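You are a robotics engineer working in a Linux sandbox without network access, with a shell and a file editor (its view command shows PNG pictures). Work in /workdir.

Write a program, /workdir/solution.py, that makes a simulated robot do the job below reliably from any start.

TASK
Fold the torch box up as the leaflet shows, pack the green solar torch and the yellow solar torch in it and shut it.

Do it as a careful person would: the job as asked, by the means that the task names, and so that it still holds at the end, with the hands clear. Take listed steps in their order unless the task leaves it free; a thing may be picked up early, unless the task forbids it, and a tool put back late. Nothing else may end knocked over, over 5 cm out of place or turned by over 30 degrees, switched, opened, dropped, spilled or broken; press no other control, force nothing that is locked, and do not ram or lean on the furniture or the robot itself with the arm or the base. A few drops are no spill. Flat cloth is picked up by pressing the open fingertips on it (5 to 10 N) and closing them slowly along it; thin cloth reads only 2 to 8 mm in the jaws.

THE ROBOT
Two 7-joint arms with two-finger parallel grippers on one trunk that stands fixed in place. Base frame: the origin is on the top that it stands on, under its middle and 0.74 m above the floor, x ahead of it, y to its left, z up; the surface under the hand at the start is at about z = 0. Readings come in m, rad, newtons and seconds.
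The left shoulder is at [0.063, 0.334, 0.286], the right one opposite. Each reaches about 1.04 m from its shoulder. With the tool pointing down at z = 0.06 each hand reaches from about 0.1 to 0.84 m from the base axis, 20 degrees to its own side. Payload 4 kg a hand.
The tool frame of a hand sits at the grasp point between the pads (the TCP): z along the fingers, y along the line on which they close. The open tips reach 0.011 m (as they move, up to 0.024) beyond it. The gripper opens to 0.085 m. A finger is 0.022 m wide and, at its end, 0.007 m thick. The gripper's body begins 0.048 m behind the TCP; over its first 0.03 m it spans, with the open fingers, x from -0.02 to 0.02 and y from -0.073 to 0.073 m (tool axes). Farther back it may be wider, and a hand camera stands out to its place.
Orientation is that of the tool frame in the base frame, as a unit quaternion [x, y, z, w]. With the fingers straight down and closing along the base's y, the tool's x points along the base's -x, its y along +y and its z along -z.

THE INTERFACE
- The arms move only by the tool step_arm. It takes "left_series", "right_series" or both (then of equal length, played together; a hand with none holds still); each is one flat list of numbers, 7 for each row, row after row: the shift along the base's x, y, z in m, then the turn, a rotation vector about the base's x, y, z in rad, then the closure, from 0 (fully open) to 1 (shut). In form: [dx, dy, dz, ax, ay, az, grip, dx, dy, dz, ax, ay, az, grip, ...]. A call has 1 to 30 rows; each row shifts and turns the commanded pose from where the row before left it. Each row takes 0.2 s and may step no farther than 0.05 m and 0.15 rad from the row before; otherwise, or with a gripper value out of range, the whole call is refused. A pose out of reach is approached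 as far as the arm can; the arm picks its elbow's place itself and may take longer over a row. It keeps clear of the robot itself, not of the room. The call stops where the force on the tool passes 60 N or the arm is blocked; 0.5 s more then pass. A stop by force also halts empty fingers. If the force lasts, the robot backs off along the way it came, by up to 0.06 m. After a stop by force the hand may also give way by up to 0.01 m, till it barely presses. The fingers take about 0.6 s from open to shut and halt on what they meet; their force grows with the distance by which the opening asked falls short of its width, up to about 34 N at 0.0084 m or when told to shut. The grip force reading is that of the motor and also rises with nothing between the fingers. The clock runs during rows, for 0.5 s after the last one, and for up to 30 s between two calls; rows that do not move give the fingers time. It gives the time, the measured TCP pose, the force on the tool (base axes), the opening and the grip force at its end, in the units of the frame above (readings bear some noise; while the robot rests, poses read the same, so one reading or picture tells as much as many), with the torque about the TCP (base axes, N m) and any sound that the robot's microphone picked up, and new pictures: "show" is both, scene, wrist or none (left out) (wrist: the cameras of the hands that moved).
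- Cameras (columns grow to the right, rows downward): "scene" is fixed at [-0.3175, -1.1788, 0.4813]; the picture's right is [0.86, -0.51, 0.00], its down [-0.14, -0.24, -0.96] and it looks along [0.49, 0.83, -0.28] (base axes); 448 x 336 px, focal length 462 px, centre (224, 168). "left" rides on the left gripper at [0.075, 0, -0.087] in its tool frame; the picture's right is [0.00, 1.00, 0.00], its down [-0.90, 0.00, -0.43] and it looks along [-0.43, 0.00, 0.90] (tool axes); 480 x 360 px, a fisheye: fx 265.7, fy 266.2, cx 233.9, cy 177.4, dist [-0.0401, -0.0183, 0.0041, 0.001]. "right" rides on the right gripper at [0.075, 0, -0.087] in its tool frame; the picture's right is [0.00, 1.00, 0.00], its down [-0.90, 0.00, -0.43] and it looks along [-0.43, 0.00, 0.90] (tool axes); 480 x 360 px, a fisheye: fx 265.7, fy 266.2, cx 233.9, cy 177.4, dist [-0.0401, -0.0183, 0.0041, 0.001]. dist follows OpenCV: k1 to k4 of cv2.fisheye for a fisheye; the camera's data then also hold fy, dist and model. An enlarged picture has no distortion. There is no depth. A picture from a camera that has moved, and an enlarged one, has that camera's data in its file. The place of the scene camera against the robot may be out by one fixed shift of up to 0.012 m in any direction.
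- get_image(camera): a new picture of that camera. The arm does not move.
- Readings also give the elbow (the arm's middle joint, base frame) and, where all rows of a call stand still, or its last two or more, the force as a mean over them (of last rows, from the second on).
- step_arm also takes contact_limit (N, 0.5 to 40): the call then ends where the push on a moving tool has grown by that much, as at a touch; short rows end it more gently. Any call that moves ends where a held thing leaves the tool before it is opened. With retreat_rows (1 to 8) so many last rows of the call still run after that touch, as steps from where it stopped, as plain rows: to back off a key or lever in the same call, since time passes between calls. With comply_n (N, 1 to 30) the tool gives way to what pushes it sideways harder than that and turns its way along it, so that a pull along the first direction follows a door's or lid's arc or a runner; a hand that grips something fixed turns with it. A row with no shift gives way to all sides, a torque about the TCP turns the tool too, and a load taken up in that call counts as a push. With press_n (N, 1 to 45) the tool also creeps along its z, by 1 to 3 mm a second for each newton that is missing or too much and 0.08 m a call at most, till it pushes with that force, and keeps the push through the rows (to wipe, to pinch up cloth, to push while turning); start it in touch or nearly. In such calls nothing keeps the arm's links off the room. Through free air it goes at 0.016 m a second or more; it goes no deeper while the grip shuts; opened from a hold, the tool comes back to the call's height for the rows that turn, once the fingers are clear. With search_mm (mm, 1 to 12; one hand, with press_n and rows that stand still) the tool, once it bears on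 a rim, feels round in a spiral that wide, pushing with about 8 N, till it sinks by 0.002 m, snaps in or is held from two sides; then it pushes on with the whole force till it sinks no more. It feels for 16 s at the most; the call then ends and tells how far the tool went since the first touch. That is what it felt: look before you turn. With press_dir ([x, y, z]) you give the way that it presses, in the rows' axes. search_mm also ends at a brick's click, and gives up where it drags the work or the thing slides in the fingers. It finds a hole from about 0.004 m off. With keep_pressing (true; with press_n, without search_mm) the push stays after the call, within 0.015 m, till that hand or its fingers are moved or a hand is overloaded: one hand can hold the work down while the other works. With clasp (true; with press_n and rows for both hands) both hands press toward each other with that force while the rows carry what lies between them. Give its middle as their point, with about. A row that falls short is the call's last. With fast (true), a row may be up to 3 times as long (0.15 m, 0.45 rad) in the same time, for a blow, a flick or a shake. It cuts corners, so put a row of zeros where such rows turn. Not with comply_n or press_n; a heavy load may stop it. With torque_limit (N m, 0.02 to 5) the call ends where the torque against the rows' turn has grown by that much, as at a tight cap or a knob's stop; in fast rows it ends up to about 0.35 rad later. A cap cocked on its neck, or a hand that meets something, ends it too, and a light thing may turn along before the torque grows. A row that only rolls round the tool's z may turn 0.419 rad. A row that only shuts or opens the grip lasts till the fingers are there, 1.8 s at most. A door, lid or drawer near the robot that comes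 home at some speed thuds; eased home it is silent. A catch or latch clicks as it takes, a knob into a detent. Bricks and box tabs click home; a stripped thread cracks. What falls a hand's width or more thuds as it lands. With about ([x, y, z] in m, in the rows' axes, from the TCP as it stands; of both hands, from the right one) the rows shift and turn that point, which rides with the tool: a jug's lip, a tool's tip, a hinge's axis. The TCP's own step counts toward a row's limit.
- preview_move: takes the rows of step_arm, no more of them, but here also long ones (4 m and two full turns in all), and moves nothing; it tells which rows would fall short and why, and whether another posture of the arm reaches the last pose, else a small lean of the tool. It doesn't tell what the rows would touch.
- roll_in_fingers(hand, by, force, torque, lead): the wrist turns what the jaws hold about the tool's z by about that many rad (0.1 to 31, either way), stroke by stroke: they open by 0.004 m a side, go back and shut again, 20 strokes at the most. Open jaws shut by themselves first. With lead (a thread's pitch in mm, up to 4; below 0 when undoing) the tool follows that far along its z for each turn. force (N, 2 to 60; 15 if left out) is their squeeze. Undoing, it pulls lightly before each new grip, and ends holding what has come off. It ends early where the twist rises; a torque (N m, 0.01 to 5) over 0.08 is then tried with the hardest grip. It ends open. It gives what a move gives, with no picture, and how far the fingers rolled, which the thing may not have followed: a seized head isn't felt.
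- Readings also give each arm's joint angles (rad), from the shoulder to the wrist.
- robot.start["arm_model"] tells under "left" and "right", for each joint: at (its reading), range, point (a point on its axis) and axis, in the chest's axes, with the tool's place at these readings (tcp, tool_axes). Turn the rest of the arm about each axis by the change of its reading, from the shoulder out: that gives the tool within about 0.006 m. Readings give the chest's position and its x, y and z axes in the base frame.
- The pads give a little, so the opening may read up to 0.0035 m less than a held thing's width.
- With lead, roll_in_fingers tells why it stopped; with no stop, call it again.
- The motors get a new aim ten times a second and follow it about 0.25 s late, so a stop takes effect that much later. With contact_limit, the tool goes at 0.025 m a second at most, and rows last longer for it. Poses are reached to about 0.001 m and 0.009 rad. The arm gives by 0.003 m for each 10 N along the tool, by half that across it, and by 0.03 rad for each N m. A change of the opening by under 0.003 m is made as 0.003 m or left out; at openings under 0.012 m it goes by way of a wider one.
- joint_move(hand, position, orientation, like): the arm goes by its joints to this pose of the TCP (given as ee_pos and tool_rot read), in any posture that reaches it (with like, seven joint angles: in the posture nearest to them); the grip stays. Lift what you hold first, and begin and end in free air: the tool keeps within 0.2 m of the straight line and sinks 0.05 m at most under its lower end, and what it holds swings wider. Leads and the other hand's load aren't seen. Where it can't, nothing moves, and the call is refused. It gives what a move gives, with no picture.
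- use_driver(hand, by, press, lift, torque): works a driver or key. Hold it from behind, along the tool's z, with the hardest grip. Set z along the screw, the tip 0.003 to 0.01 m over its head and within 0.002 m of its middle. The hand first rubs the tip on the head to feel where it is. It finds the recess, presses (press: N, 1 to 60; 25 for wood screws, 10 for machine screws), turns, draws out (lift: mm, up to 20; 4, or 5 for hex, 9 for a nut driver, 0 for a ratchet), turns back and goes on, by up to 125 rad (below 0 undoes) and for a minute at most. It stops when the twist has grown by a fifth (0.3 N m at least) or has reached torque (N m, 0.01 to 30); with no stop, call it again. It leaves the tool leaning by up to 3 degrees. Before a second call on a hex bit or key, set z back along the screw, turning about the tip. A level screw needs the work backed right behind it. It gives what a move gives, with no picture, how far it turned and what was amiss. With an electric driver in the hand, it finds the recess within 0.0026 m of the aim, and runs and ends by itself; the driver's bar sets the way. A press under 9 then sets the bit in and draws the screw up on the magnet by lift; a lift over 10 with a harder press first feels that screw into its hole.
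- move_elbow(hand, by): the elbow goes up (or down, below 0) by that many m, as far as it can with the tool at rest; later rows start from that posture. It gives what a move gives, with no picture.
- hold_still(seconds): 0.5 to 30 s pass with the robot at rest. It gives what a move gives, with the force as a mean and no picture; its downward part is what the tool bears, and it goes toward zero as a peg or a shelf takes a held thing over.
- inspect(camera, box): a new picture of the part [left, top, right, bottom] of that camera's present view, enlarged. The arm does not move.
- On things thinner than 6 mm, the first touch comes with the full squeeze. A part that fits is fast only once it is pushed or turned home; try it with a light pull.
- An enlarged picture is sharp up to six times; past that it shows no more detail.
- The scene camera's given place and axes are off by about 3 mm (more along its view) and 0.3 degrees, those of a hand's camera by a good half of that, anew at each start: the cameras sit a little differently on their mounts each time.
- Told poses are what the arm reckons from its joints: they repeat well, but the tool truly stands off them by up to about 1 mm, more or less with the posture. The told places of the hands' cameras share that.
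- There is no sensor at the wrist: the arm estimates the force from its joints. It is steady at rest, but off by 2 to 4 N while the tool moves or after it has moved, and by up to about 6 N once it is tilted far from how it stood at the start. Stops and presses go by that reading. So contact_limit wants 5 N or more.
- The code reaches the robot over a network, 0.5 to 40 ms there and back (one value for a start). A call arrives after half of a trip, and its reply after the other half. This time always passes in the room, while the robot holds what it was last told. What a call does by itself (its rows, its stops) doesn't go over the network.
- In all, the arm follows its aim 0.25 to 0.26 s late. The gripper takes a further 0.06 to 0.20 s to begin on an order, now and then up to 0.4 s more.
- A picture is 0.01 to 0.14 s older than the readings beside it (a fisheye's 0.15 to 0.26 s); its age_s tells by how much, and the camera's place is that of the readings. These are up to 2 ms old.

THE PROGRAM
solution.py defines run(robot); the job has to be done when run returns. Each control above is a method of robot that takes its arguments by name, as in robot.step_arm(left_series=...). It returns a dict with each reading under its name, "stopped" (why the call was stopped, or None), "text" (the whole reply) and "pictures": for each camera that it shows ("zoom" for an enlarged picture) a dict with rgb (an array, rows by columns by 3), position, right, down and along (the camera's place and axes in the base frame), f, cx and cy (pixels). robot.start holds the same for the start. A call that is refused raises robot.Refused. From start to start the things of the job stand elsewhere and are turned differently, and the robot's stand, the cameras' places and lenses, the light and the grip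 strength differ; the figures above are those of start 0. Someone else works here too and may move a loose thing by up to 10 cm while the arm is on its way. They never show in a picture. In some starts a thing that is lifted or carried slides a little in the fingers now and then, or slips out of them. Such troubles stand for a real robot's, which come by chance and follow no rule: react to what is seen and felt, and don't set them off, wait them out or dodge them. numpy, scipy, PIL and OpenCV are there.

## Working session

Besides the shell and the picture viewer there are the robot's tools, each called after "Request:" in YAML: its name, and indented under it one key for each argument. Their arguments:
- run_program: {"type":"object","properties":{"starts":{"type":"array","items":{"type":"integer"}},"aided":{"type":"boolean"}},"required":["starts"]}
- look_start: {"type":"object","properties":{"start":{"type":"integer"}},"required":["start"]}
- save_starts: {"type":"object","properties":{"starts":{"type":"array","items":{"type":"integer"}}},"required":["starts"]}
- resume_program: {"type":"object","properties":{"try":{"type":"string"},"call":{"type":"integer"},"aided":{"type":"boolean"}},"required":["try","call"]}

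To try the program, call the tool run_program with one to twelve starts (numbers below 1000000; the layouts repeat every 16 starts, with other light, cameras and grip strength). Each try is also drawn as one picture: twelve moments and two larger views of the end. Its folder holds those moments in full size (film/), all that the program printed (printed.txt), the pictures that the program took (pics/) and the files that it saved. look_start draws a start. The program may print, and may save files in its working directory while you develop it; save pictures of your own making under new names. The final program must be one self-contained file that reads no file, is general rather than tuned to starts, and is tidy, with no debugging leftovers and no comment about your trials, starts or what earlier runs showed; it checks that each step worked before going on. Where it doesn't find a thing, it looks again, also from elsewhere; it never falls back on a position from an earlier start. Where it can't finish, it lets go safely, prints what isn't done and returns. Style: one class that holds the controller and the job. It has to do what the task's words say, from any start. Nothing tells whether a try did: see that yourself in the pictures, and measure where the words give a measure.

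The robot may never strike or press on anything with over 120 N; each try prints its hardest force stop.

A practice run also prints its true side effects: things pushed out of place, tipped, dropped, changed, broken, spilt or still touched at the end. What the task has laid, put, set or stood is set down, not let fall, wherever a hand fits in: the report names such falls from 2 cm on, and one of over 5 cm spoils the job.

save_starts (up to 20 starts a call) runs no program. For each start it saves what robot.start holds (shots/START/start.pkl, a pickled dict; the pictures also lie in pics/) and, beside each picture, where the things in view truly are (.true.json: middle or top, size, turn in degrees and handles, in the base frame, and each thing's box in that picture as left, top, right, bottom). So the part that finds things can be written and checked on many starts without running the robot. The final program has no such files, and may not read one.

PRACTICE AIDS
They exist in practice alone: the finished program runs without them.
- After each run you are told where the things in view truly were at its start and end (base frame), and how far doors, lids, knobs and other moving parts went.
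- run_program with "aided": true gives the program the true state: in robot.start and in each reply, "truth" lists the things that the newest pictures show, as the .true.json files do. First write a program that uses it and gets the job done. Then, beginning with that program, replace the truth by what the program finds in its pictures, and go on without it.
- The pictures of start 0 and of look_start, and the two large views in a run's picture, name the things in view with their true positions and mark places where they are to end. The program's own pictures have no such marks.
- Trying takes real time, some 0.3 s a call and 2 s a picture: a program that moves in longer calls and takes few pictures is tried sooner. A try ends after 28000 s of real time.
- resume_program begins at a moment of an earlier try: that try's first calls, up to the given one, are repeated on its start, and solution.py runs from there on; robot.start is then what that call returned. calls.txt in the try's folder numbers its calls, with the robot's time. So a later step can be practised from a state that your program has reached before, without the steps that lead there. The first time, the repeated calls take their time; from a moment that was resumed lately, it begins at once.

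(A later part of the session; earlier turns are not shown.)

```bash
cd /workdir; cat main.py
```

```text
"""Fold the twin pack box, pack the two solar torches in it and shut it."""
import itertools

import cv2
import numpy as np
from scipy.spatial.transform import Rotation

HANDS = ("left", "right")
UP = np.array([0.0, 0.0, 1.0])

# The blank, in m. u runs across it, v along it toward the lid, from the middle of its floor.
CARD = 0.002
SIDE_U, END_V, EAR_V, WALL = 0.1037, 0.082, 0.080, 0.066
LID_V, FLAP_V, WING_U = 0.148, 0.305, 0.100
FRONT_CHAIN, LID, FLAP, WING = 0.135, 0.157, 0.058, 0.059

# The hand, in m along its own axes.
TIP, PAD_HALF, PAD_THICK, OPENING = 0.0237, 0.011, 0.0075, 0.085
UPPER_ARM, FOREARM, WRIST = 0.4208, 0.3143, 0.3095


class Trouble(Exception):
    """A step did not go as planned."""


def unit(v):
    v = np.asarray(v, float)
    return v / np.linalg.norm(v)


def turn(axis, degrees):
    return Rotation.from_rotvec(unit(axis) * np.radians(degrees)).as_matrix()


def heading(degrees):
    return np.array([np.cos(np.radians(degrees)), np.sin(np.radians(degrees)), 0.0])


def bearing(v):
    return np.degrees(np.arctan2(v[1], v[0]))


def wrap(degrees):
    return (degrees + 180.0) % 360.0 - 180.0


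def downward(camera, lean=0.0, toward=None):
    """Tool axes with the fingers down and the camera on the given side, the wrist leaning over."""
    x = unit([camera[0], camera[1], 0.0])
    axes = np.column_stack([x, np.cross(-UP, x), -UP])
    return turn(np.cross(UP, toward), lean) @ axes if lean else axes


def tip_reach(opening):
    """How far the fingertips stand out beyond the TCP."""
    return TIP + 0.93 * (np.sqrt(0.0568 ** 2 - (opening / 2 - 0.0052) ** 2) - 0.0566)


def other(hand):
    return HANDS[1 - HANDS.index(hand)]


def gap(a, b):
    """Least distance between two sets of balls, each given as rows of x, y, z, radius."""
    if not len(a) or not len(b):
        return 1.0
    square = (a[:, :3] ** 2).sum(1)[:, None] + (b[:, :3] ** 2).sum(1) - 2 * a[:, :3] @ b[:, :3].T
    return float((np.sqrt(np.maximum(square, 0)) - a[:, 3:] - b[:, 3]).min())


def balls(start, end, radius, count):
    return np.column_stack([np.linspace(start, end, count), np.full(count, radius)])


class TorchPacker:
    def __init__(self, robot):
        self.robot = robot
        self.reading = robot.start
        self.aim, self.grip, self.shoulder = {}, {}, {}
        for hand in HANDS:
            self.aim[hand] = self.pose(hand)
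            self.grip[hand] = float(np.clip(1 - self.width(hand) / OPENING, 0, 1))
            foot = robot.start["arm_model"][hand]["point"][0]
            self.shoulder[hand] = np.array([foot[0], foot[1], robot.start["chest position"][2]])
        self.post = np.vstack([[[0, 0, 0.0, 0.052], [0, 0, 0.035, 0.05]],
                               balls([0.052, 0, 0.11], [-0.08, 0, 0.11], 0.025, 6),
                               balls([0, 0, 0.1], [-0.12, 0, 0.85], 0.022, 22)])
        self.leaflet = np.zeros((0, 4))
        self.table_end = 1.0
        self.origin, self.across, self.along = np.zeros(3), heading(0), heading(-90)
        self.cruise = 0.16
        self.clicks = 0

    # ------------------------------------------------------------------ readings and rows

    def pose(self, hand):
        return (np.array(self.reading[hand + "_ee_pos"]),
                Rotation.from_quat(self.reading[hand + "_tool_rot"]).as_matrix())

    def width(self, hand):
        return self.reading[hand + "_grip_width"]

    def force(self, hand):
        return np.array(self.reading[hand + "_ft_force"])

    def call(self, name, **arguments):
        reply = getattr(self.robot, name)(**arguments)
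        if "left_ee_pos" in reply:
            self.reading = reply
        self.clicks += sum(line.count("click") for line in reply["text"].splitlines() if line.startswith("heard"))
        return reply

    def rows(self, hand, keys, step, swing):
        """Rows through the keys: (position, axes) or (position, axes, grip), None for no change."""
        position, axes = self.aim[hand]
        grip, rows = self.grip[hand], []
        for key in keys:
            new_position = position if key[0] is None else np.array(key[0], float)
            new_axes = axes if key[1] is None else key[1]
            new_grip = key[2] if len(key) > 2 else grip
            shift = new_position - position
            spin = Rotation.from_matrix(new_axes @ axes.T).as_rotvec()
            count = int(np.ceil(max(np.linalg.norm(shift) / step, np.linalg.norm(spin) / swing, 0.5) - 1e-6))
            rows += [[*(shift / count), *(spin / count), grip + (new_grip - grip) * (i + 1) / count]
                     for i in range(count)]
            position, axes, grip = new_position, new_axes, new_grip
        return rows, (position, axes)

    def move(self, hand, keys, step=0.04, swing=0.14, rest=0, **options):
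        """Play the keys. Tells whether the call ended at a touch that was asked for."""
        rows, end = self.rows(hand, keys, step, swing)
        rows += [[0.0] * 6 + rows[-1][6:]] * rest
        for first in range(0, len(rows), 30):
            part = rows[first:first + 30]
            series = [float(np.clip(x, -1, 1)) for row in part for x in row]
            reply = self.call("step_arm", **{hand + "_series": series}, **options)
            self.grip[hand] = float(np.clip(part[-1][6], 0, 1))
            if reply["stopped"]:
                self.aim[hand] = self.pose(hand)
                if "contact_limit" in options and "as much as was asked" in reply["stopped"]:
                    return True
                raise Trouble(f"the {hand} hand was {reply['stopped']}")
            if "out of reach" in reply["text"]:
                self.aim[hand] = self.pose(hand)
                raise Trouble(f"the {hand} hand fell short of its aim")
        self.aim[hand] = end
        return False

    def shift(self, hand, by, **options):
        return self.move(hand, [(self.aim[hand][0] + by, None)], **options)

    def set_grip(self, hand, grip):
        if abs(grip - self.grip[hand]) > 0.01:
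            self.move(hand, [(None, None, grip)], rest=2)

    def wait(self, seconds):
        self.call("hold_still", seconds=seconds)

    # ------------------------------------------------------------------ the arms' own shape

    def posture(self, hand, position, axes):
        """Elbow, wrist, roll of the last joint and the slack to the joints' ends, with the elbow up."""
        shoulder, wrist = self.shoulder[hand], position - WRIST * axes[:, 2]
        span = np.linalg.norm(wrist - shoulder)
        line = (wrist - shoulder) / span
        reach = np.clip(span, 0.2, 0.73)
        foot = (UPPER_ARM ** 2 - FOREARM ** 2 + reach ** 2) / (2 * reach)
        elbow = shoulder + foot * line + np.sqrt(UPPER_ARM ** 2 - foot ** 2) * unit(UP - line[2] * line)
        forearm = unit(wrist - elbow)
        bend = np.arccos(np.clip(forearm @ axes[:, 2], -1, 1))
        camera = axes[:, 0] + axes[2, 0] * (axes[:, 2] - UP) / (1 - axes[2, 2])
        roll = np.radians(wrap(bearing(camera) - bearing(line)))
        slack = min(span - 0.243, 0.72 - span, 0.1 * (2.0 - bend), 0.1 * (2.85 - abs(roll)),
                    0.1 * (2.8 - abs(np.arctan2(line[1], line[0]))), np.hypot(*(wrist - shoulder)[:2]) - 0.14)
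        return elbow, wrist, roll, slack

    @staticmethod
    def hand_balls(position, axes, grip):
        half = (1 - grip) * OPENING / 2
        local = [[0, 0, -0.055, 0.022], [0, 0, -0.09, 0.04], [0, 0, -0.125, 0.041],
                 [0.08, 0, -0.1, 0.028], [0.055, 0.025, -0.172, 0.025], [0.055, -0.025, -0.172, 0.025]]
        for side in (-1, 1):
            local += [[0, side * (half + 0.002), 0.0 + 0.012 * grip, 0.012],
                      [0, side * (half + 0.003), -0.017 + 0.012 * grip, 0.013],
                      [0, side * (half + 0.015), -0.036 + 0.01 * grip, 0.018],
                      [0, side * (0.6 * half + 0.031), -0.058 + 0.014 * grip, 0.02],
                      [0, side * (0.15 * half + 0.046), -0.08 + 0.018 * grip, 0.02]]
        local = np.array(local)
        return np.column_stack([position + local[:, :3] @ axes.T, local[:, 3]])

    def column(self, hand):
        return balls(self.shoulder[hand] * [1, 1, 0], self.shoulder[hand], 0.05, 7)

    def shape(self, hand, keys, grip):
        """The balls that the arm fills on its way through the keys, and its least slack."""
        parts, least, last_roll = [], 1.0, None
        for key in keys:
            position, axes = key[:2]
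            elbow, wrist, roll, slack = self.posture(hand, position, axes)
            if last_roll is not None and abs(roll - last_roll) > np.pi:
                slack = -1.0
            lower = np.vstack([balls(wrist, position - 0.165 * axes[:, 2], 0.046, 4),
                               self.hand_balls(position, axes, key[2] if len(key) > 2 else grip)])
            least, last_roll = min(least, slack, gap(lower, self.column(hand))), roll
            parts += [lower, balls(self.shoulder[hand], elbow, 0.052, 9), balls(elbow, wrist, 0.05, 7)]
        filled = np.vstack(parts)
        return filled, min(least, gap(filled, np.vstack([self.post, self.leaflet, self.column(other(hand))])))

    def standing(self, hand):
        """The balls that the arm fills now."""
        position, axes = self.pose(hand)
        elbow, wrist = np.array(self.reading[hand + "_elbow"]), position - WRIST * axes[:, 2]
        return np.vstack([balls(self.shoulder[hand], elbow, 0.052, 9), balls(elbow, wrist, 0.05, 7),
                          balls(wrist, position - 0.165 * axes[:, 2], 0.046, 4),
                          self.hand_balls(position, axes, self.grip[hand])])

    # ------------------------------------------------------------------ ways through the air

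    def sweep(self, hand, points, first_axes, last_axes):
        """Poses along a polyline; the hand spins the way that its last joint has room for."""
        points = np.array(points)
        run = np.r_[0, np.cumsum(np.linalg.norm(np.diff(points, axis=0), axis=1) + 1e-6)]
        leans, rolls = [], []
        for point, axes in ((points[0], first_axes), (points[-1], last_axes)):
            lean = Rotation.align_vectors([axes[:, 2]], [-UP])[0]
            leans.append(lean.as_rotvec())
            rolls.append(wrap(bearing(lean.inv().apply(axes[:, 0])) - bearing(point - self.shoulder[hand])))
        count = int(np.ceil(max(run[-1] / 0.04, abs(rolls[1] - rolls[0]) / 15,
                                np.linalg.norm(leans[1] - leans[0]) / 0.12, 1)))
        keys = []
        for part in np.arange(1, count + 1) / count:
            point = np.array([np.interp(part * run[-1], run, points[:, i]) for i in range(3)])
            camera = heading(bearing(point - self.shoulder[hand]) + rolls[0] + part * (rolls[1] - rolls[0]))
            lean = Rotation.from_rotvec(leans[0] + part * (leans[1] - leans[0])).as_matrix()
            keys.append((point, lean @ downward(camera)))
        return keys

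    def route(self, hand, position, axes, height):
        """The shortest clear way up, across and down to the pose, or None."""
        start, start_axes = self.aim[hand]
        obstacle = self.standing(other(hand))
        now = min(self.shape(hand, [(start, start_axes)], self.grip[hand])[1], gap(self.standing(hand), obstacle))
        there, slack = self.shape(hand, [(position, axes)], self.grip[hand])
        wanted = min(0.02, now - 0.004, slack - 0.004, gap(there, obstacle) - 0.004)
        options = []
        for rise in (0.0, 0.08):
            first = np.r_[start[:2], max(start[2], height + rise)]
            last = np.r_[position[:2], max(position[2], height + rise)]
            options.append([first, last])
            for x, y in itertools.product((0.12, 0.2, 0.28, 0.36, 0.44), np.arange(-0.6, 0.61, 0.1)):
                options.append([first, np.array([x, y, (first[2] + last[2]) / 2]), last])
            for swing in (0.3, 0.36):
                ends = [bearing(p - self.shoulder[hand]) for p in (first, last)]
                options.append([first] + [self.shoulder[hand] * [1, 1, 0] + swing * heading(a) + UP * first[2]
                                          for a in np.linspace(*ends, 7)[1:-1]] + [last])
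        options.sort(key=lambda o: np.linalg.norm(np.diff([start, *o, position], axis=0), axis=1).sum())
        best, best_room = None, 0.0
        for points in options[:90]:
            keys = [(points[0], start_axes), *self.sweep(hand, points, start_axes, axes), (position, axes)]
            filled, slack = self.shape(hand, keys, self.grip[hand])
            room = min(slack, gap(filled, obstacle))
            if room >= wanted:
                return keys
            if room > best_room:
                best, best_room = keys, room
        return best

    def travel(self, hand, position, axes, grip=None, height=None, step=0.045):
        """Bring the hand through the air to a pose that is itself in the air."""
        height = self.cruise if height is None else height
        self.aim[hand] = self.pose(hand)
        keys = self.route(hand, np.array(position, float), axes, height)
        if keys is None:
            raise Trouble(f"there is no clear way for the {hand} hand")
        if grip is not None:
            keys = keys[:1] + [(*key, grip) for key in keys[1:]]
        self.move(hand, keys, step=step, swing=0.148)
        if np.linalg.norm(self.pose(hand)[0] - position) > 0.002:
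            self.aim[hand] = self.pose(hand)
            self.move(hand, [(position, axes)], step=0.02)
        if np.linalg.norm(self.posture(hand, position, axes)[0] - self.reading[hand + "_elbow"]) > 0.04:
            self.call("move_elbow", hand=hand, by=0.3)

    def home_pose(self, hand):
        return np.array([0.31, 1.6 * self.shoulder[hand][1], 0.24]), downward(heading(0))

    def go_home(self, hand):
        if np.linalg.norm(self.pose(hand)[0] - self.home_pose(hand)[0]) > 0.01:
            self.aim[hand] = self.pose(hand)
            if self.route(hand, *self.home_pose(hand), self.cruise) is None:
                self.travel(other(hand), *self.home_pose(other(hand)))
            self.travel(hand, *self.home_pose(hand))
        if abs(self.reading[hand + "_joint angles"][2]) > 0.5:
            self.straighten(hand, *self.home_pose(hand))

    def straighten(self, hand, position, axes):
        self.call("joint_move", hand=hand, position=[float(x) for x in position],
                  orientation=Rotation.from_matrix(axes).as_quat().tolist(), like=[0, 0.05, 0, 1.8, 0, 1.3, 0])
        self.aim[hand] = self.pose(hand)

    def unwind(self, hand):
        """From the start, bring the arm to its own side with the elbow up and the camera outward."""
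        position, axes = self.aim[hand]
        self.move(hand, [(np.r_[position[:2], 0.36], None), (np.r_[min(position[0], 0.38), position[1], 0.36], None)])
        position, axes = self.home_pose(hand)
        self.straighten(hand, np.r_[position[:2], 0.32], axes)

    # ------------------------------------------------------------------ sharing the work
< truncated lines 309-410 >
...length + 0.01) * outward + 0.003 * UP, -outward, camera)]
        for a in [*np.arange(16, 90, 7.0), *np.arange(90, angle, 10.0), angle]:
            c, s = np.cos(np.radians(a)), np.sin(np.radians(a))
            if a < 90:
                point = hinge + (length * c + CARD / 2 * s - 0.001) * outward + (length * s - 0.015) * UP
            else:
                radius = length - 0.016
                point = hinge + (radius * c + CARD / 2 * s) * outward + (radius * s + CARD / 2 * (1 - c)) * UP
            keys.append(self.leading(point, -outward, camera))
        return [(*key, 1.0) for key in keys]

    def fold_over(self, hinges, outward, length, angle, spots, avoid=np.zeros((0, 4))):
        """Crease a panel that lies flat on the table so far that it springs back to upright."""
        strokes = []
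        for (cost, hinge), side in itertools.product(hinges, (1, -1)):
            pry = self.prying_stroke(hinge, outward, length, side * outward)
            fold = self.folding_stroke(hinge, outward, length, angle, side * outward)
            strokes.append((cost, 1.0, pry + fold, (pry, fold)))
        hand, _, (pry, fold), spot = self.share(strokes, spots, avoid)
        self.pin(other(hand), spot)
        offset = self.pry_up(hand, pry)
        fold = [(p + offset, axes) for p, axes, _ in fold]
        self.move(hand, fold, step=0.01)
        self.wait(7)
        back = fold[:-int(angle / 20) - 2:-1]
        self.move(hand, back + [(back[-1][0] + 0.015 * outward, None)], step=0.015)
        self.shift(hand, 0.04 * UP)
        self.lift_off(other(hand))
        return hand

    # ------------------------------------------------------------------ the leaflet's steps

    def raise_side(self, side):
        hinges = [(0.02 * abs(v), self.at(side * SIDE_U, v)) for v in (0, -0.035, 0.035, -0.068, 0.068)]
        spots = [(0.02 * abs(v), -side * u, v) for u in (0.0, 0.025, 0.05) for v in (0, -0.06, 0.06)]
        avoid = np.vstack([self.wall_balls((u * side, -0.14), (u * side, 0.14)) for u in (-SIDE_U, 0.07, SIDE_U)])
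        self.fold_over(hinges, side * self.across, WALL, 160, spots, avoid)

    def drag(self, origin, across):
        """Take the far side between the fingers and slide the box to a new place."""
        strokes = []
        spin = wrap(bearing(across) - bearing(self.across))
        for v, side in itertools.product((0, -0.05, 0.05), (1, -1)):
            grasp = self.at(SIDE_U, v, WALL - 0.024 + TIP) - self.origin
            keys = []
            for part in np.linspace(0, 1, 9):
                spun = turn(UP, part * spin)
                keys.append((self.origin + part * (origin - self.origin) + spun @ grasp, downward(spun @ self.along * side)))
            strokes.append((0.05 * abs(v), 0.7, keys, None))
        hand, keys, _, _ = self.share(strokes)
        self.go_home(other(hand))
        self.travel(hand, keys[0][0] + 0.05 * UP, keys[0][1], grip=0.5)
        self.move(hand, keys[:1], step=0.015)
        self.move(hand, [(None, None, 0.75), (None, None, 0.9), (None, None, 1.0)], rest=3)
        self.move(hand, [(p + 0.001 * UP, axes) for p, axes in keys], step=0.015, swing=0.05)
        self.move(hand, [(p, None) for p, _ in keys[-1:]])
        self.set_grip(hand, 0.65)
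        self.shift(hand, 0.05 * UP, step=0.02)
        self.origin, self.across, self.along = origin, across, turn(UP, spin) @ self.along

    def fold_ear(self, side, end, reach):
        """Take an ear between the fingers and turn it about its crease into the box."""
        hinge = self.at(side * SIDE_U, end * EAR_V, 0.046 + TIP)
        ways = [np.cos(a) * end * self.along - np.sin(a) * side * self.across
                for a in np.radians(np.linspace(-27, reach, 21))]
        strokes = [(0.0, 0.85, [(hinge + 0.042 * way, downward(facing * way)) for way in ways], None)
                   for facing in (1, -1)]
        hand, keys, _, _ = self.share(strokes)
        self.go_home(other(hand))
        self.travel(hand, keys[0][0] + 0.04 * UP, keys[0][1], grip=0.55)
        self.move(hand, keys[:1], step=0.015)
        self.move(hand, [(None, None, 0.75), (None, None, 0.9), (None, None, 1.0)], rest=3)
        self.move(hand, keys[1:])
        self.wait(7)
        self.move(hand, keys[:12:-1])
        self.set_grip(hand, 0.75)
        self.shift(hand, 0.04 * UP, step=0.02)

    def chain_point(self, u, root, roll, reach):
        """A point on the outer face of the inner wall, for given angles of the front wall and the roll."""
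        def way(degrees):
            return -np.cos(np.radians(degrees)) * self.along + np.sin(np.radians(degrees)) * UP
        return (self.at(u, -END_V, CARD / 2) + WALL * way(root) + 0.005 * way(root + roll / 2)
                + reach * way(root + roll) + CARD / 2 * way(root + roll - 90))

    def front_strokes(self, u, first, second, sway):
        """Lift the far edge of the inner wall, push the front wall upright, then roll the wall over."""
        def swayed(axes, part=1.0):
            return turn(np.cross(UP, self.across), sway * part) @ axes

        def nose(point, lean=0.0, under=0.0):
            axes = swayed(downward(first * self.along, lean, -self.along), (lean / 30) ** 2)
            return point - axes @ [first * PAD_HALF, 0, TIP - under], axes, 1.0

        def fork(point, lean, opening, offset):
            axes = swayed(downward(second * self.across, lean, -self.along))
            ahead = np.sign(axes[:, 1] @ self.along) * axes[:, 1]
            return point - offset * ahead - tip_reach(opening) * axes[:, 2], axes, 1 - opening / OPENING

        pry = self.prying_stroke(self.at(u, -END_V), -self.along, FRONT_CHAIN, first * self.along)
        lift = [nose(self.at(u, -END_V - FRONT_CHAIN - 0.01, 0.01))]
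        lift += [nose(self.chain_point(u, root, roll, 0.063), lean, under) for root, roll, lean, under in
                 ((12, 2, 5, 0.018), (17, 6, 18, 0.02), (22, 10, 30, 0.023), (28, 14, 30, 0.026), (35, 16, 30, 0.028))]
        lift += [nose(self.chain_point(u, root, 18, 0.037), 30) for root in (45, 55, 65, 75, 85, 90)]
        roll = [fork(self.chain_point(u, 90, roll, 0.037), 30, opening, opening / 2 + PAD_THICK)
                for roll, opening in ((30, 0), (35, 0.02), (45, 0.045), (58, 0.045), (70, 0.045))]
        roll += [fork(self.at(u, -END_V - CARD / 2, z), lean, opening, -opening / 2) for z, lean, opening in
                 ((0.054, 30, 0.045), (0.052, 15, 0.045), (0.046, 0, 0.045), (0.032, 0, 0.04),
                  (0.024, 0, 0.03), (0.02, 0, 0.02), (0.02, 0, 0.012))]
        return pry, lift, roll

    def roll_front_wall(self):
        strokes = []
        for u, first, second, sway in itertools.product((0, 0.02, -0.02), (1, -1), (1, -1), (0, 12)):
            parts = self.front_strokes(u, first, second, sway)
            strokes.append((0.05 * abs(u) + 0.0004 * sway, 1.0, sum(parts, []), parts))
        spots = [(0.02 * v, u, v) for u in (0, -0.03, 0.03) for v in (0.02, 0.04, 0.055)]
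        avoid = np.vstack([self.wall_balls((s * 0.045, -0.09), (s * SIDE_U, -EAR_V), (s * SIDE_U, EAR_V), (s * 0.045, 0.09))
                           for s in (1, -1)]
                          + [balls(self.chain_point(-0.1, 90, roll, 0.072), self.chain_point(0.1, 90, roll, 0.072), 0.02, 11)
                             for roll in range(30, 150, 15)])
        hand, _, (pry, lift, roll), spot = self.share(strokes, spots, avoid)
        self.pin(other(hand), spot, press=0.007)
        offset = self.pry_up(hand, pry)
        lift, roll = ([(p + offset, axes, grip) for p, axes, grip in part] for part in (lift, roll))
        self.move(hand, lift, step=0.008, swing=0.07)
        self.wait(3)
        self.move(hand, roll, step=0.012, swing=0.1)
        self.set_grip(hand, 1.0)
        for _ in range(4):
            if self.clicks < 2:
                self.shift(hand, -0.003 * UP, step=0.002, rest=1)
        self.set_grip(hand, 0.7)
        self.shift(hand, 0.075 * UP, step=0.02)
        self.lift_off(other(hand))

    def tray_balls(self):
        return self.wall_balls((-SIDE_U, -END_V), (-SIDE_U, EAR_V), (SIDE_U, EAR_V), (SIDE_U, -END_V), (-SIDE_U, -END_V))

    def fold_flap(self):
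        hinges = [(0.02 * abs(u), self.at(u, FLAP_V)) for u in (0, -0.035, 0.035, -0.07, 0.07)]
        spots = [(0.0, u, v) for u in (0, -0.04, 0.04, -0.08, 0.08) for v in (0.17, 0.19)]
        avoid = np.vstack([self.tray_balls(), self.wall_balls((-0.1, 0.25), (0.1, 0.25))])
        self.fold_over(hinges, self.along, FLAP, 100, spots, avoid)

    def fold_wing(self, side):
        hinges = [(0.0, self.at(side * WING_U, v)) for v in (0.228, 0.245, 0.262)]
        spots = [(0.0, -side * u, v) for u in (0, 0.03, 0.06) for v in (0.17, 0.21, 0.25)]
        avoid = np.vstack([self.tray_balls(), self.wall_balls((-WING_U, 0.18), (-WING_U, 0.295), (WING_U, 0.295)),
                           self.wall_balls((side * 0.045, 0.2), (side * 0.045, 0.28))])
        self.fold_over(hinges, side * self.across, WING, 157, spots, avoid)

    def lid_point(self, u, angles, reach):
        """A point on the outer face of the last panel, for angles of the back wall, the lid and the flap."""
        def way(degrees):
            return np.cos(np.radians(degrees)) * self.along + np.sin(np.radians(degrees)) * UP
        lengths = (WALL, LID)[:len(angles) - 1] + (reach,)
        return (self.at(u, END_V, CARD / 2) + sum(length * way(a) for length, a in zip(lengths, np.cumsum(angles)))
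                + CARD / 2 * way(sum(angles) - 90))

    def lid_balls(self, back, lid):
        return np.vstack([balls(self.lid_point(-WING_U, (back, lid, flap), depth),
                                self.lid_point(WING_U, (back, lid, flap), depth), 0.004, 12)
                          for flap, depth in ((0, 0.0), (65, FLAP), (180, 0.06))]
                         + [balls(self.lid_point(u, (back, lid, 110), 0.062), self.lid_point(u, (back, lid, 146), 0.106), 0.004, 5)
                            for u in (-WING_U, WING_U)])

    def lid_strokes(self):
        """Ways to come under the end of the lid, stand the back wall up with it, tuck the flap and press it home."""
        for u, side, sway in itertools.product((0, 0.04, -0.04, 0.07), (1, -1), (0, 15)):
            def key(angles, reach, lean=0.0, under=0.0, edge=1.0):
                axes = (turn(np.cross(UP, self.across), sway * max(lean, 0) / 30)
                        @ downward(side * self.along, lean, self.along))
                return self.lid_point(u, angles, reach) - axes @ [-side * edge * PAD_HALF, 0, TIP - under], axes, 1.0

            pry = self.prying_stroke(self.at(u, END_V), self.along, WALL + LID + 0.001, side * self.along, 25)
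            pry = [key((1, 0), LID + 0.045)] + pry[:-2] + [key((back, 0), LID + 0.045) for back in (16, 3)]
            scoop = [key((0, 5.5), LID + 0.01, 0, 0.014)]
            scoop += [key(angles, LID - 0.001, lean, under) for angles, lean, under in
                      (((0, 5.5), 0, 0.014), ((2, 9), 0, 0.014), ((5, 12), 8, 0.014), ((8, 14), 20, 0.016), ((13, 14), 30, 0.019))]
            upright = [key((back, 14), LID, 30, 0.022) for back in (19, 26, 33, 40, 46)]
            upright += [key(angles, reach, lean) for angles, reach, lean in
                        (((54, 14), 0.135, 30), ((62, 14), 0.13, 30), ((66, 15), 0.1, 30), ((70, 16), 0.07, 30),
                         ((80, 18), 0.07, 27), ((90, 20), 0.07, 18), ((90, 32), 0.07, 8))]
            tuck = [key((90, lid), reach) for lid, reach in ((42, 0.075), (52, 0.09), (60, 0.11), (62, 0.13), (62, LID))]
            tuck += [key((90, 62), LID, edge=-1.0)]
            tuck += [key((89, 62, 66), depth, edge=-1.0) for depth in (0.012, 0.024, 0.036)]
            tuck += [key(angles, 0.036, lean, edge=-1.0) for angles, lean in
                     (((88, 63, 76), 0), ((87, 64, 86), -5), ((86, 65, 96), -10), ((86, 66, 105), -15),
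                      ((86, 71, 104), -15), ((86, 76, 102), -15), ((86, 76, 85), -15))]
            tuck += [key((86, 70), LID + 0.02, -10, edge=-1.0), key((86, 66), LID, edge=0.0)]
            tuck += [key((87, lid), LID - 0.018) for lid in (68, 76, 82, 88, 93.5)]
            behind = key((11, 12), LID + 0.035, 30, 0.022)
            yield 0.05 * abs(u) + 0.0003 * sway, pry, scoop, behind, upright, tuck

    def raise_back_wall(self):
        strokes = [(cost, 1.0, pry[:3] + scoop + upright, (pry, scoop + upright))
                   for cost, pry, scoop, _, upright, _ in self.lid_strokes()]
        spots = [(0.0, u, v) for u in (0, -0.04, 0.04) for v in (-0.01, -0.03, -0.05)]
        hand, _, (pry, lift), spot = self.share(strokes, spots, np.vstack([self.tray_balls(), self.lid_balls(90, 32)]))
        self.pin(other(hand), spot)
        offset = self.pry_up(hand, pry)
        lift = [(p + offset, axes) for p, axes, _ in lift]
        self.move(hand, lift, step=0.015, swing=0.1)
        self.wait(7)
        self.move(hand, lift[:5:-1], step=0.025)
        self.shift(hand, 0.05 * self.along)
        self.lift_off(other(hand))

    def shut_lid(self):
        hand, keys, _, _ = self.share([(cost, 1.0, [behind] + upright + tuck, None)
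                                       for cost, _, _, behind, upright, tuck in self.lid_strokes()])
        self.go_home(other(hand))
        self.travel(hand, *keys[0][:2], grip=1.0)
        self.move(hand, keys, step=0.012, swing=0.1)
        self.wait(7)
        self.shift(hand, 0.03 * UP, step=0.005)

    # ------------------------------------------------------------------ the torches

    def torch_grasp(self, middle, axis, side):
        return np.r_[middle[:2], 0.0] - 0.014 * axis + 0.029 * UP, downward(side * axis)

    def carry(self, middle, axis, places, height):
        """Take a torch by its body and set it down at the best of the places (cost, middle, axis)."""
        strokes = []
        for (cost, new_middle, new_axis), side, lean in itertools.product(places, (1, -1), (0, 15, -15)):
            (start, axes), (end, end_axes) = self.torch_grasp(middle, axis, side), self.torch_grasp(new_middle, new_axis, side)
            axes, end_axes = turn(axes[:, 1], lean) @ axes, turn(end_axes[:, 1], lean) @ end_axes
            strokes.append((cost + 0.0003 * abs(lean), 0.3, [(start, axes), (end + new_middle[2] * UP, end_axes)], None))
        hand, keys, _, _ = self.share(strokes)
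        self.go_home(other(hand))
        self.travel(hand, keys[0][0] + 0.06 * UP, keys[0][1], grip=0.15)
        self.move(hand, keys[:1], step=0.02)
        self.move(hand, [(None, None, 0.35), (None, None, 0.5), (None, None, 1.0)], rest=3)
        if not 0.03 < self.width(hand) < 0.05:
            raise Trouble("the torch is not between the fingers")
        self.shift(hand, 0.02 * UP, step=0.01)
        self.travel(hand, keys[1][0] + 0.015 * UP, keys[1][1], height=height, step=0.03)
        self.move(hand, keys[1:], step=0.005)
        self.set_grip(hand, 0.38)
        self.shift(hand, 0.07 * UP, step=0.02)
        return hand
```

```bash
cd /workdir; sed -n 305,415p main.py
```

```text
        position, axes = self.home_pose(hand)
        self.straighten(hand, np.r_[position[:2], 0.32], axes)

    # ------------------------------------------------------------------ sharing the work

    def at(self, u, v, z=0.0):
        return self.origin + u * self.across + v * self.along + z * UP

    def wall_balls(self, *corners):
        """Balls along the top of a wall that stands on the given (u, v) line."""
        return np.vstack([balls(self.at(*a, z), self.at(*b, z), 0.003, 12)
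                          for a, b in zip(corners, corners[1:]) for z in (0.035, WALL)])

    def share(self, strokes, spots=(), avoid=np.zeros((0, 4))):
        """Pick the hand and stroke, and a spot where the other hand pins the card, with the most room.

        strokes are (cost, grip, keys, tag); spots are (cost, u, v)."""
        pins = {hand: [] for hand in HANDS}
        leans = [(0, UP)] + [(25, turn(UP, way) @ self.across) for way in range(0, 360, 45)]
        for hand, (cost, u, v), camera, lean in itertools.product(HANDS, spots, range(0, 360, 90), leans):
            if self.at(u, v)[0] > self.table_end - 0.02:
                continue
            axes = downward(turn(UP, camera) @ self.across, *lean)
            point = self.at(u, v, CARD + abs(axes[2, :2]) @ [PAD_HALF, PAD_THICK]) - TIP * axes[:, 2]
            filled, slack = self.shape(hand, [(point, axes), (point + 0.1 * UP, axes)], 1.0)
            slack = min(slack, gap(self.hand_balls(point, axes, 1.0), avoid) + 0.015)
            cost += 0.0001 * lean[0]
            if slack > 0:
                pins[hand].append((min(slack, 0.03) - cost, slack, cost, filled, (point, axes)))
        best, best_score = None, -1.0
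        for hand, (cost, grip, keys, tag) in itertools.product(HANDS, strokes):
            sample = [keys[i] for i in np.unique(np.linspace(0, len(keys) - 1, 12).round().astype(int))]
            filled, slack = self.shape(hand, [(keys[0][0] + 0.08 * UP, keys[0][1])] + sample, grip)
            if slack <= 0 or min(slack, 0.03) - cost <= best_score:
                continue
            if not spots:
                best, best_score = (hand, keys, tag, None, slack), min(slack, 0.03) - cost
            for bound, pin_slack, pin_cost, pin_filled, pin in sorted(pins[other(hand)], key=lambda p: -p[0]):
                if bound - cost <= best_score:
                    break
                room = min(slack, pin_slack, gap(filled, pin_filled))
                if room > 0 and min(room, 0.03) - cost - pin_cost > best_score:
                    best, best_score = (hand, keys, tag, pin, room), min(room, 0.03) - cost - pin_cost
        if best is None:
            raise Trouble("the hands cannot reach the work together")
        self.room = best[4]
        return best[:4]

    def touch_down(self, hand, depth):
        """Feel down for a surface; returns the height of the TCP where it barely presses."""
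        if not self.shift(hand, -depth * UP, step=0.0025, contact_limit=6):
            raise Trouble(f"the {hand} hand found nothing under it")
        return self.pose(hand)[0][2]

    def pin(self, hand, spot, press=0.006):
        """Hold the card down on the table with the shut fingertips."""
        point, axes = spot
        self.go_home(other(hand))
        self.travel(hand, point + 0.008 * UP, axes, grip=1.0)
        self.shift(hand, -(0.008 + press) * UP, step=0.004)
        if self.force(hand)[2] < 7:
            raise Trouble("the card is not pinned")

    def lift_off(self, hand):
        self.shift(hand, 0.025 * UP, step=0.012)

    # ------------------------------------------------------------------ strokes

    @staticmethod
    def leading(point, inward, camera, lean=0.0):
        """The pose that puts the fingertip's leading edge at the point; the wrist leans back."""
        axes = downward(camera, lean, -inward)
        side = np.sign(camera @ inward)
        return point - axes @ [side * PAD_HALF, 0, TIP], axes

    def prying_stroke(self, hinge, outward, length, camera, angle=38):
        """Push on the edge of a flat panel, carry it a little way up by friction and let it go."""
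        def key(degrees, radius):
            way = np.cos(np.radians(degrees)) * outward + np.sin(np.radians(degrees)) * UP
            return (*self.leading(hinge + radius * way - 0.0015 * UP, -outward, camera), 1.0)

        return ([key(0, length + 0.008)] + [key(a, length - 0.003) for a in np.linspace(0, angle, 9)]
                + [key(angle, length + 0.012), key(0.37 * angle, length + 0.012)])

    def pry_up(self, hand, keys):
        """Play a prying stroke, fitted to where the finger feels the edge. Returns the edge's offset."""
        approach, lift, release = keys[:-11], keys[-11:-2], keys[-2:]
        inward = unit(lift[0][0] - approach[-1][0])
        self.travel(hand, approach[0][0] + 0.01 * UP, approach[0][1], grip=1.0)
        self.move(hand, approach, step=0.006)
        for extra in (-0.002, 0.0, 0.002, 0.004, 0.006):
            self.move(hand, [(lift[0][0] + extra * inward, None)], step=0.003)
            lag = (self.aim[hand][0] - self.pose(hand)[0]) @ inward
            if lag > 0.0021:
                break
        else:
            raise Trouble("the finger does not feel the edge of the card")
        offset = (extra + 0.003 - lag) * inward
        self.move(hand, [(p + offset, axes) for p, axes, _ in lift], step=0.008)
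        self.wait(3)
        self.move(hand, [(p + offset, axes) for p, axes, _ in release], step=0.015)
        return offset

    def folding_stroke(self, hinge, outward, length, angle, camera):
        """Come under the lifted edge, walk the panel upright, then fold it over by its back."""
        keys = [self.leading(hinge + (length + 0.01) * outward + 0.003 * UP, -outward, camera)]
        for a in [*np.arange(16, 90, 7.0), *np.arange(90, angle, 10.0), angle]:
            c, s = np.cos(np.radians(a)), np.sin(np.radians(a))
            if a < 90:
                point = hinge + (length * c + CARD / 2 * s - 0.001) * outward + (length * s - 0.015) * UP
            else:
```

```bash
cd /workdir; cat dev/card.py dev/aid.py dev/survey.py dev/off.py dev/t5.py mk.sh mont.py topdown.py
```

```text
import numpy as np
from scipy.spatial.transform import Rotation
def panels():
    """Name: parent, a point of the crease, the way the panel runs from it, and its outline (u, v in mm)."""
    def across(*half):
        return [*half, *((-u, v) for u, v in reversed(half))]
    table = {"floor": (None, (0, 0), (0, 1), across((103.7, -82), (103.7, 82))),
             "front wall": ("floor", (0, -82), (0, -1), across((103.5, -82), (103.5, -148))),
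             "wall top": ("front wall", (0, -148), (0, -1), across((102, -148), (102, -153))),
             "inner wall": ("wall top", (0, -153), (0, -1), across((101, -153), (98, -217))),
             "back wall": ("floor", (0, 82), (0, 1), across((103.5, 82), (103.5, 148))),
             "lid": ("back wall", (0, 148), (0, 1), across((100, 148), (100, 305))),
             "flap": ("lid", (0, 305), (0, 1), across((95.5, 305), (84, 363)))}
    for name, s in (("far", 1), ("near", -1)):
        table[name + " side"] = ("floor", (103.7 * s, 0), (s, 0), [(u * s, v) for u, v in ((103.7, -80), (169.5, -80), (169.5, 80), (103.7, 80))])
        table[name + " wing"] = ("lid", (100 * s, 0), (s, 0), [(u * s, v) for u, v in ((100, 153), (112, 155.5), (123, 163), (136, 178), (148, 196), (159, 217), (159, 277), (100, 300))])
        for end, e in (("front", -1), ("back", 1)):
            table[f"{name} {end} ear"] = (name + " side", (0, 80 * e), (0, e), [(u * s, v * e) for u, v in ((105, 80), (168.5, 80), (168.5, 120), (158.5, 139.5), (105, 139.5))])
    return table
PANELS = panels()
def outlines(folds):
    frames, out = {}, {}
    for name, (parent, crease, way, outline) in PANELS.items():
        R, t = frames.get(parent, (np.eye(3), np.array([0, 0, 0.001])))
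        spin = Rotation.from_rotvec(np.radians(folds.get(name, 0)) * np.array([way[1], -way[0], 0])).as_matrix()
        c = np.r_[crease, 0] / 1000
        frames[name] = R @ spin, t + R @ (c - spin @ c)
        out[name] = np.c_[outline, np.zeros(len(outline))] / 1000 @ frames[name][0].T + frames[name][1]
    return out

# ---------------------------------------------------------------- dev
import pickle, time
np.set_printoptions(precision=4, suppress=True, linewidth=200)
class Dev(TorchPacker):
    def __init__(self, robot, n0=0):
        self.truth = {}; self.n = n0; self.shots = []; self.room = 0
        if 'arm_model' not in robot.start:
            print('no arm model in start'); robot.start['arm_model'] = {h: {'point': [[0.063, sg * 0.334, 0]]} for h, sg in zip(HANDS, (1, -1))}
        super().__init__(robot); self.take(robot.start)
        for h in HANDS:
            if self.width(h) < 0.004: self.grip[h] = 1.0
    def take(self, r):
        for t in r.get('truth') or []: self.truth[t['name'].replace('torch box ', '')] = t
    def call(self, name, **a):
        before = self.reading.get(a.get('hand', '') + '_joint angles'); t0 = self.reading['time']
        r = super().call(name, **a); self.n += 1; self.take(r)
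        if name == 'step_arm':
            for h in HANDS:
                if h + '_series' in a:
                    dev = np.linalg.norm(self.posture(h, *self.pose(h))[0] - r[h + '_elbow'])
                    self.maxdev = max(getattr(self, 'maxdev', 0), dev)
                    self.maxf = max(getattr(self, 'maxf', 0), np.linalg.norm(self.force(h)))
        if getattr(self, 'jv', 0) and name in ('move_elbow', 'joint_move'):
            h = a['hand']; print('   [%d]' % self.n, name, h, np.round(before, 1), '->', np.round(r[h + '_joint angles'], 1), 'dt %.1f' % (r['time'] - t0), 'off %.4f' % np.linalg.norm(self.pose(h)[0] - self.aim[h][0]), r['stopped'])
        for l in r['text'].split('\n'):
            if 'click' in l or 'thud' in l or 'sound' in l or 'heard' in l: print('   [%d]' % self.n, l)
        return r
    def ang(self, tag='', cams=('scene',)):
        for c in cams: self.call('get_image', camera=c)
        b = self.truth['torch box']
        short = lambda n: ''.join(w[0] for w in n.split()) if n.count(' ') else n
        now = {short(n): round(t['now']) for n, t in sorted(self.truth.items()) if 'now' in t}
        now['box'] = (*b['centre'][:2], b['yaw'], b['tilt'])
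        last = getattr(self, 'last', {}); self.last = now
        print('#%d %s:' % (self.n, tag), ' '.join('%s=%s' % (n, v) for n, v in now.items() if v != last.get(n, 0)),
              '' if tag.startswith(' ') else '| t=%.0f room %.3f elb %.2f F %.0f' % (self.reading['time'], self.room, getattr(self, 'maxdev', 0), getattr(self, 'maxf', 0)))
        if not tag.startswith(' '): self.maxdev = self.maxf = 0
    def trace(self, every=3, cams=('scene',)):
        """split long slow moves and print the angles on the way"""
        move = self.move
        def traced(hand, keys, step=0.04, **k):
            if len(keys) <= every or step > 0.02: return move(hand, keys, step=step, **k)
            for i in range(0, len(keys), every):
                r = move(hand, keys[i:i + every], step=step, **k)
                self.ang('    %d F=%s w=%.1f' % (i + every, self.force(hand).round(), self.width(hand) * 1000), cams)
                if r: return r
            return False
        self.move = traced
    def dump(self, name='state.pkl'):
        pickle.dump(dict(reading={k: v for k, v in self.reading.items() if k != 'pictures'}, aim=self.aim, grip=self.grip, origin=self.origin, across=self.across, along=self.along), open(name, 'wb'))
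    def true_box(self):
        b = self.truth['torch box']; self.origin = np.array([*b['centre'][:2], 0.])
        along = heading(b['yaw'] + 90); ac = heading(b['yaw'])
        self.along = along; self.across = ac * np.sign(ac[0]); self.s = -np.sign(along[1])
    def true_torch(self, name):
        t = self.truth[name + ' solar torch']; return np.array(t['centre']), heading(t['yaw'] + 90)
    def true_leaflet(self):
        t = self.truth.get('box leaflet')
        if t:
            a, b, c = heading(t['yaw']), heading(t['yaw'] + 90), np.array(t['centre']) * [1, 1, 0]
            self.leaflet = np.vstack([balls(c - 0.2 * a + (z * 0.55 - 0.0965 + 0.012) * b + z * UP, c + 0.2 * a + (z * 0.55 - 0.0965 + 0.012) * b + z * UP, 0.012, 21) for z in np.arange(0.005, 0.266, 0.02)])
def run(robot):
    j = Dev(robot); j.true_leaflet(); out = []
    j.home_pose = lambda h: (np.array([0.307, np.sign(j.shoulder[h][1]) * 0.625, 0.22]), downward(heading(np.sign(j.shoulder[h][1]) * 50)))
    def snap(h, tag):
        j.move(h, [(None, None)], rest=1)
        r = j.call('get_image', camera=h)
        out.append(dict(hand=h, tag=tag, pic=r['pictures'][h], reading={k: v for k, v in j.reading.items() if k not in ('pictures', 'text')}, grip=dict(j.grip)))
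    try:
        for h in sorted(HANDS, key=lambda h: -j.pose(h)[0][1] * np.sign(j.shoulder[h][1])):
            j.unwind(h)
        for h in HANDS:
            s = np.sign(j.shoulder[h][1])
            j.travel(h, np.array([0.3, s * 0.55, 0.33]), downward(heading(0)), grip=1.0); snap(h, 'out')
            j.travel(h, np.array([0.3, s * 0.13, 0.33]), downward(heading(0))); snap(h, 'in')
            j.true_box(); c = j.at(0, 0.07, 0.28); c[0] = max(c[0], 0.2)
            for a in (90, 180, 270):
                ax = downward(turn(UP, a) @ j.across)
                if j.shape(h, [(c, ax)], 1.0)[1] > 0.015:
                    j.travel(h, c, ax); snap(h, 'r%d' % a)
            j.go_home(h)
    except Trouble as e:
        print('TROUBLE', e)
    pickle.dump(dict(views=out, truth=j.truth), open('views.pkl', 'wb'))
    print([v['hand'][0] + v['tag'] for v in out], j.reading['time'])
import pickle, sys, time
sys.path.insert(0,'/workdir')
from main import *
np.set_printoptions(precision=3, suppress=True, linewidth=200)
class Fake:
    def __init__(s, n): s.start = pickle.load(open(f'/workdir/shots/{n}/start.pkl','rb'))
class Done(Exception): pass
class Off(TorchPacker):
    def __init__(s, n=12): super().__init__(Fake(n))
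    def put(s, x, y, yaw=0, sg=1):
        s.origin=np.array([x,y,0.]); s.across=heading(yaw); s.along=heading(yaw-90*sg)
    def share(s,*a,**k):
        s.args=(a,k); s.res=super().share(*a,**k); raise Done
    def tryit(s, f, *a):
        try: f(*a)
        except Done: return s.room
        except Trouble: return -1
def why(o):
    (a,k)=o.args; strokes=a[0]; spots=a[1] if len(a)>1 else (); avoid=a[2] if len(a)>2 else np.zeros((0,4))
    for hand in HANDS:
        res=[]
        for cost,grip,keys,tag in strokes:
            res.append((o.shape(hand,keys,grip)[1],keys,grip))
        res.sort(key=lambda r:-r[0]); sl,keys,grip=res[0]
        print(hand,'stroke slack %.3f'%sl,'per key',np.array([o.shape(hand,[kk],grip)[1] for kk in keys]).round(3))
        filled=o.shape(hand,keys,grip)[0]; out=[]
        leans = [(0, UP)] + [(25, turn(UP, way) @ o.across) for way in range(0, 360, 45)]
        for (cost,u,v),camera,(i,lean) in itertools.product(spots,range(0,360,90),enumerate(leans)):
            axes = downward(turn(UP, camera) @ o.across, *lean)
            point = o.at(u, v, CARD + abs(axes[2, :2]) @ [PAD_HALF, PAD_THICK]) - TIP * axes[:, 2]
            f,s=o.shape(other(hand),[(point, axes), (point + 0.1 * UP, axes)],1.0)
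            t=(s,gap(o.hand_balls(point,axes,1.0),avoid)+0.015,gap(f,filled))
            out.append((min(t),np.round(t,3),u,v,camera,i))
        for r in sorted(out,key=lambda r:-r[0])[:3]: print('   pin',r[1:])
def run(robot):
    j = Dev(robot, 354); j.true_box(); j.table_end = 0.41; j.cruise = 0.27
    try:
        j.ang('home')
        j.trace(2)
        j.shut_lid(); j.ang('shut')
        j.wait(15); j.ang('after')
        for h in HANDS: j.go_home(h)
        j.ang('home'); j.wait(30); j.ang('late')
    except Trouble as e:
        print('TROUBLE', e); j.ang('trouble'); j.dump()
#!/bin/bash
cat /workdir/main.py "$@" > /workdir/solution.py
python3 -m py_compile /workdir/solution.py
import sys, cv2, numpy as np
# usage: mont.py out cols scale files...
out=sys.argv[1]; cols=int(sys.argv[2]); sc=float(sys.argv[3]); fs=sys.argv[4:]
ims=[]
for f in fs:
    im=cv2.imread(f); im=cv2.resize(im,(int(480*sc),int(360*sc)),interpolation=cv2.INTER_CUBIC if sc>1 else cv2.INTER_AREA)
    cv2.putText(im,f.split('/')[-1][:-4],(4,14),0,0.45,(0,0,255),1)
    ims.append(im)
while len(ims)%cols: ims.append(np.zeros_like(ims[0]))
cv2.imwrite(out,np.vstack([np.hstack(ims[i:i+cols]) for i in range(0,len(ims),cols)]))
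import pickle, numpy as np, cv2, json
def project(c,P):
    d=P-c['position']; x=d@c['right']; y=d@c['down']; z=d@c['along']
    if c.get('model')=='fisheye':
        r=np.hypot(x,y)+1e-12; th=np.arctan2(r,z); k=c['dist']
        td=th*(1+k[0]*th**2+k[1]*th**4+k[2]*th**6+k[3]*th**8)
        u=c['cx']+c['f']*td*x/r; v=c['cy']+c['fy']*td*y/r
        bad=th>1.1
    else:
        u=c['cx']+c['f']*x/z; v=c['cy']+c['f']*y/z; bad=z<=0.01
    return np.where(bad,-1e4,u),np.where(bad,-1e4,v)
if __name__=='__main__':
  res=0.003
  xs=np.arange(0.7,-0.5,-res); ys=np.arange(0.8,-0.8,-res)
  X,Y=np.meshgrid(xs,ys,indexing='ij'); P=np.stack([X,Y,0*X],-1)
  ims=[]
  for i in range(16):
    s=pickle.load(open(f'shots/{i}/start.pkl','rb'))
    c=s['pictures']['scene']; u,v=project(c,P)
    im=cv2.remap(c['rgb'][:,:,::-1],u.astype('f4'),v.astype('f4'),cv2.INTER_LINEAR)
    px=lambda x,y:(int((0.8-y)/res),int((0.7-x)/res))
    for x in np.arange(-0.4,0.7,0.2):
        cv2.line(im,px(x,0.8),px(x,0.76),(255,255,255),1); cv2.putText(im,'%.1f'%x,px(x,0.75),0,0.35,(255,255,255))
    for p in [(0,0),(0.06,0.33),(0.06,-0.33)]: cv2.circle(im,px(*p),int(0.047/res),(0,0,255),1)
    cv2.putText(im,str(i),(480,25),0,0.8,(0,0,255),2)
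    ims.append(im)
  cv2.imwrite('a.png',np.vstack([np.hstack(ims[r*4:r*4+4]) for r in range(4)]))
```

```bash
cd /workdir; python3 mont.py a.png 4 0.9 runs/043_start0/pics/0{09,13,18,22}_left.png runs/043_start0/pics/0{29,32,36,40}_right.png $(ls runs/043_start23/pics/*.png | grep -v /000 | head -8); cat runs/043_start*/printed.txt; python3 mont.py b.png 4 0.9 $(ls runs/043_start8/pics/*.png | grep -v /000 | head -8) $(ls runs/043_start14/pics/*.png | grep -v /000 | head -8)
```

```text
['lout', 'lin', 'lr180', 'lr270', 'rout', 'rin', 'rr90', 'rr180', 'rr270'] 79.6
['lout', 'lin', 'lr180', 'lr270', 'rout', 'rin', 'rr90', 'rr180', 'rr270'] 78.8
['lout', 'lin', 'lr180', 'lr270', 'rout', 'rin', 'rr90', 'rr180', 'rr270'] 77.2
['lout', 'lin', 'lr90', 'lr180', 'lr270', 'rout', 'rin', 'rr90', 'rr180'] 80.1
```

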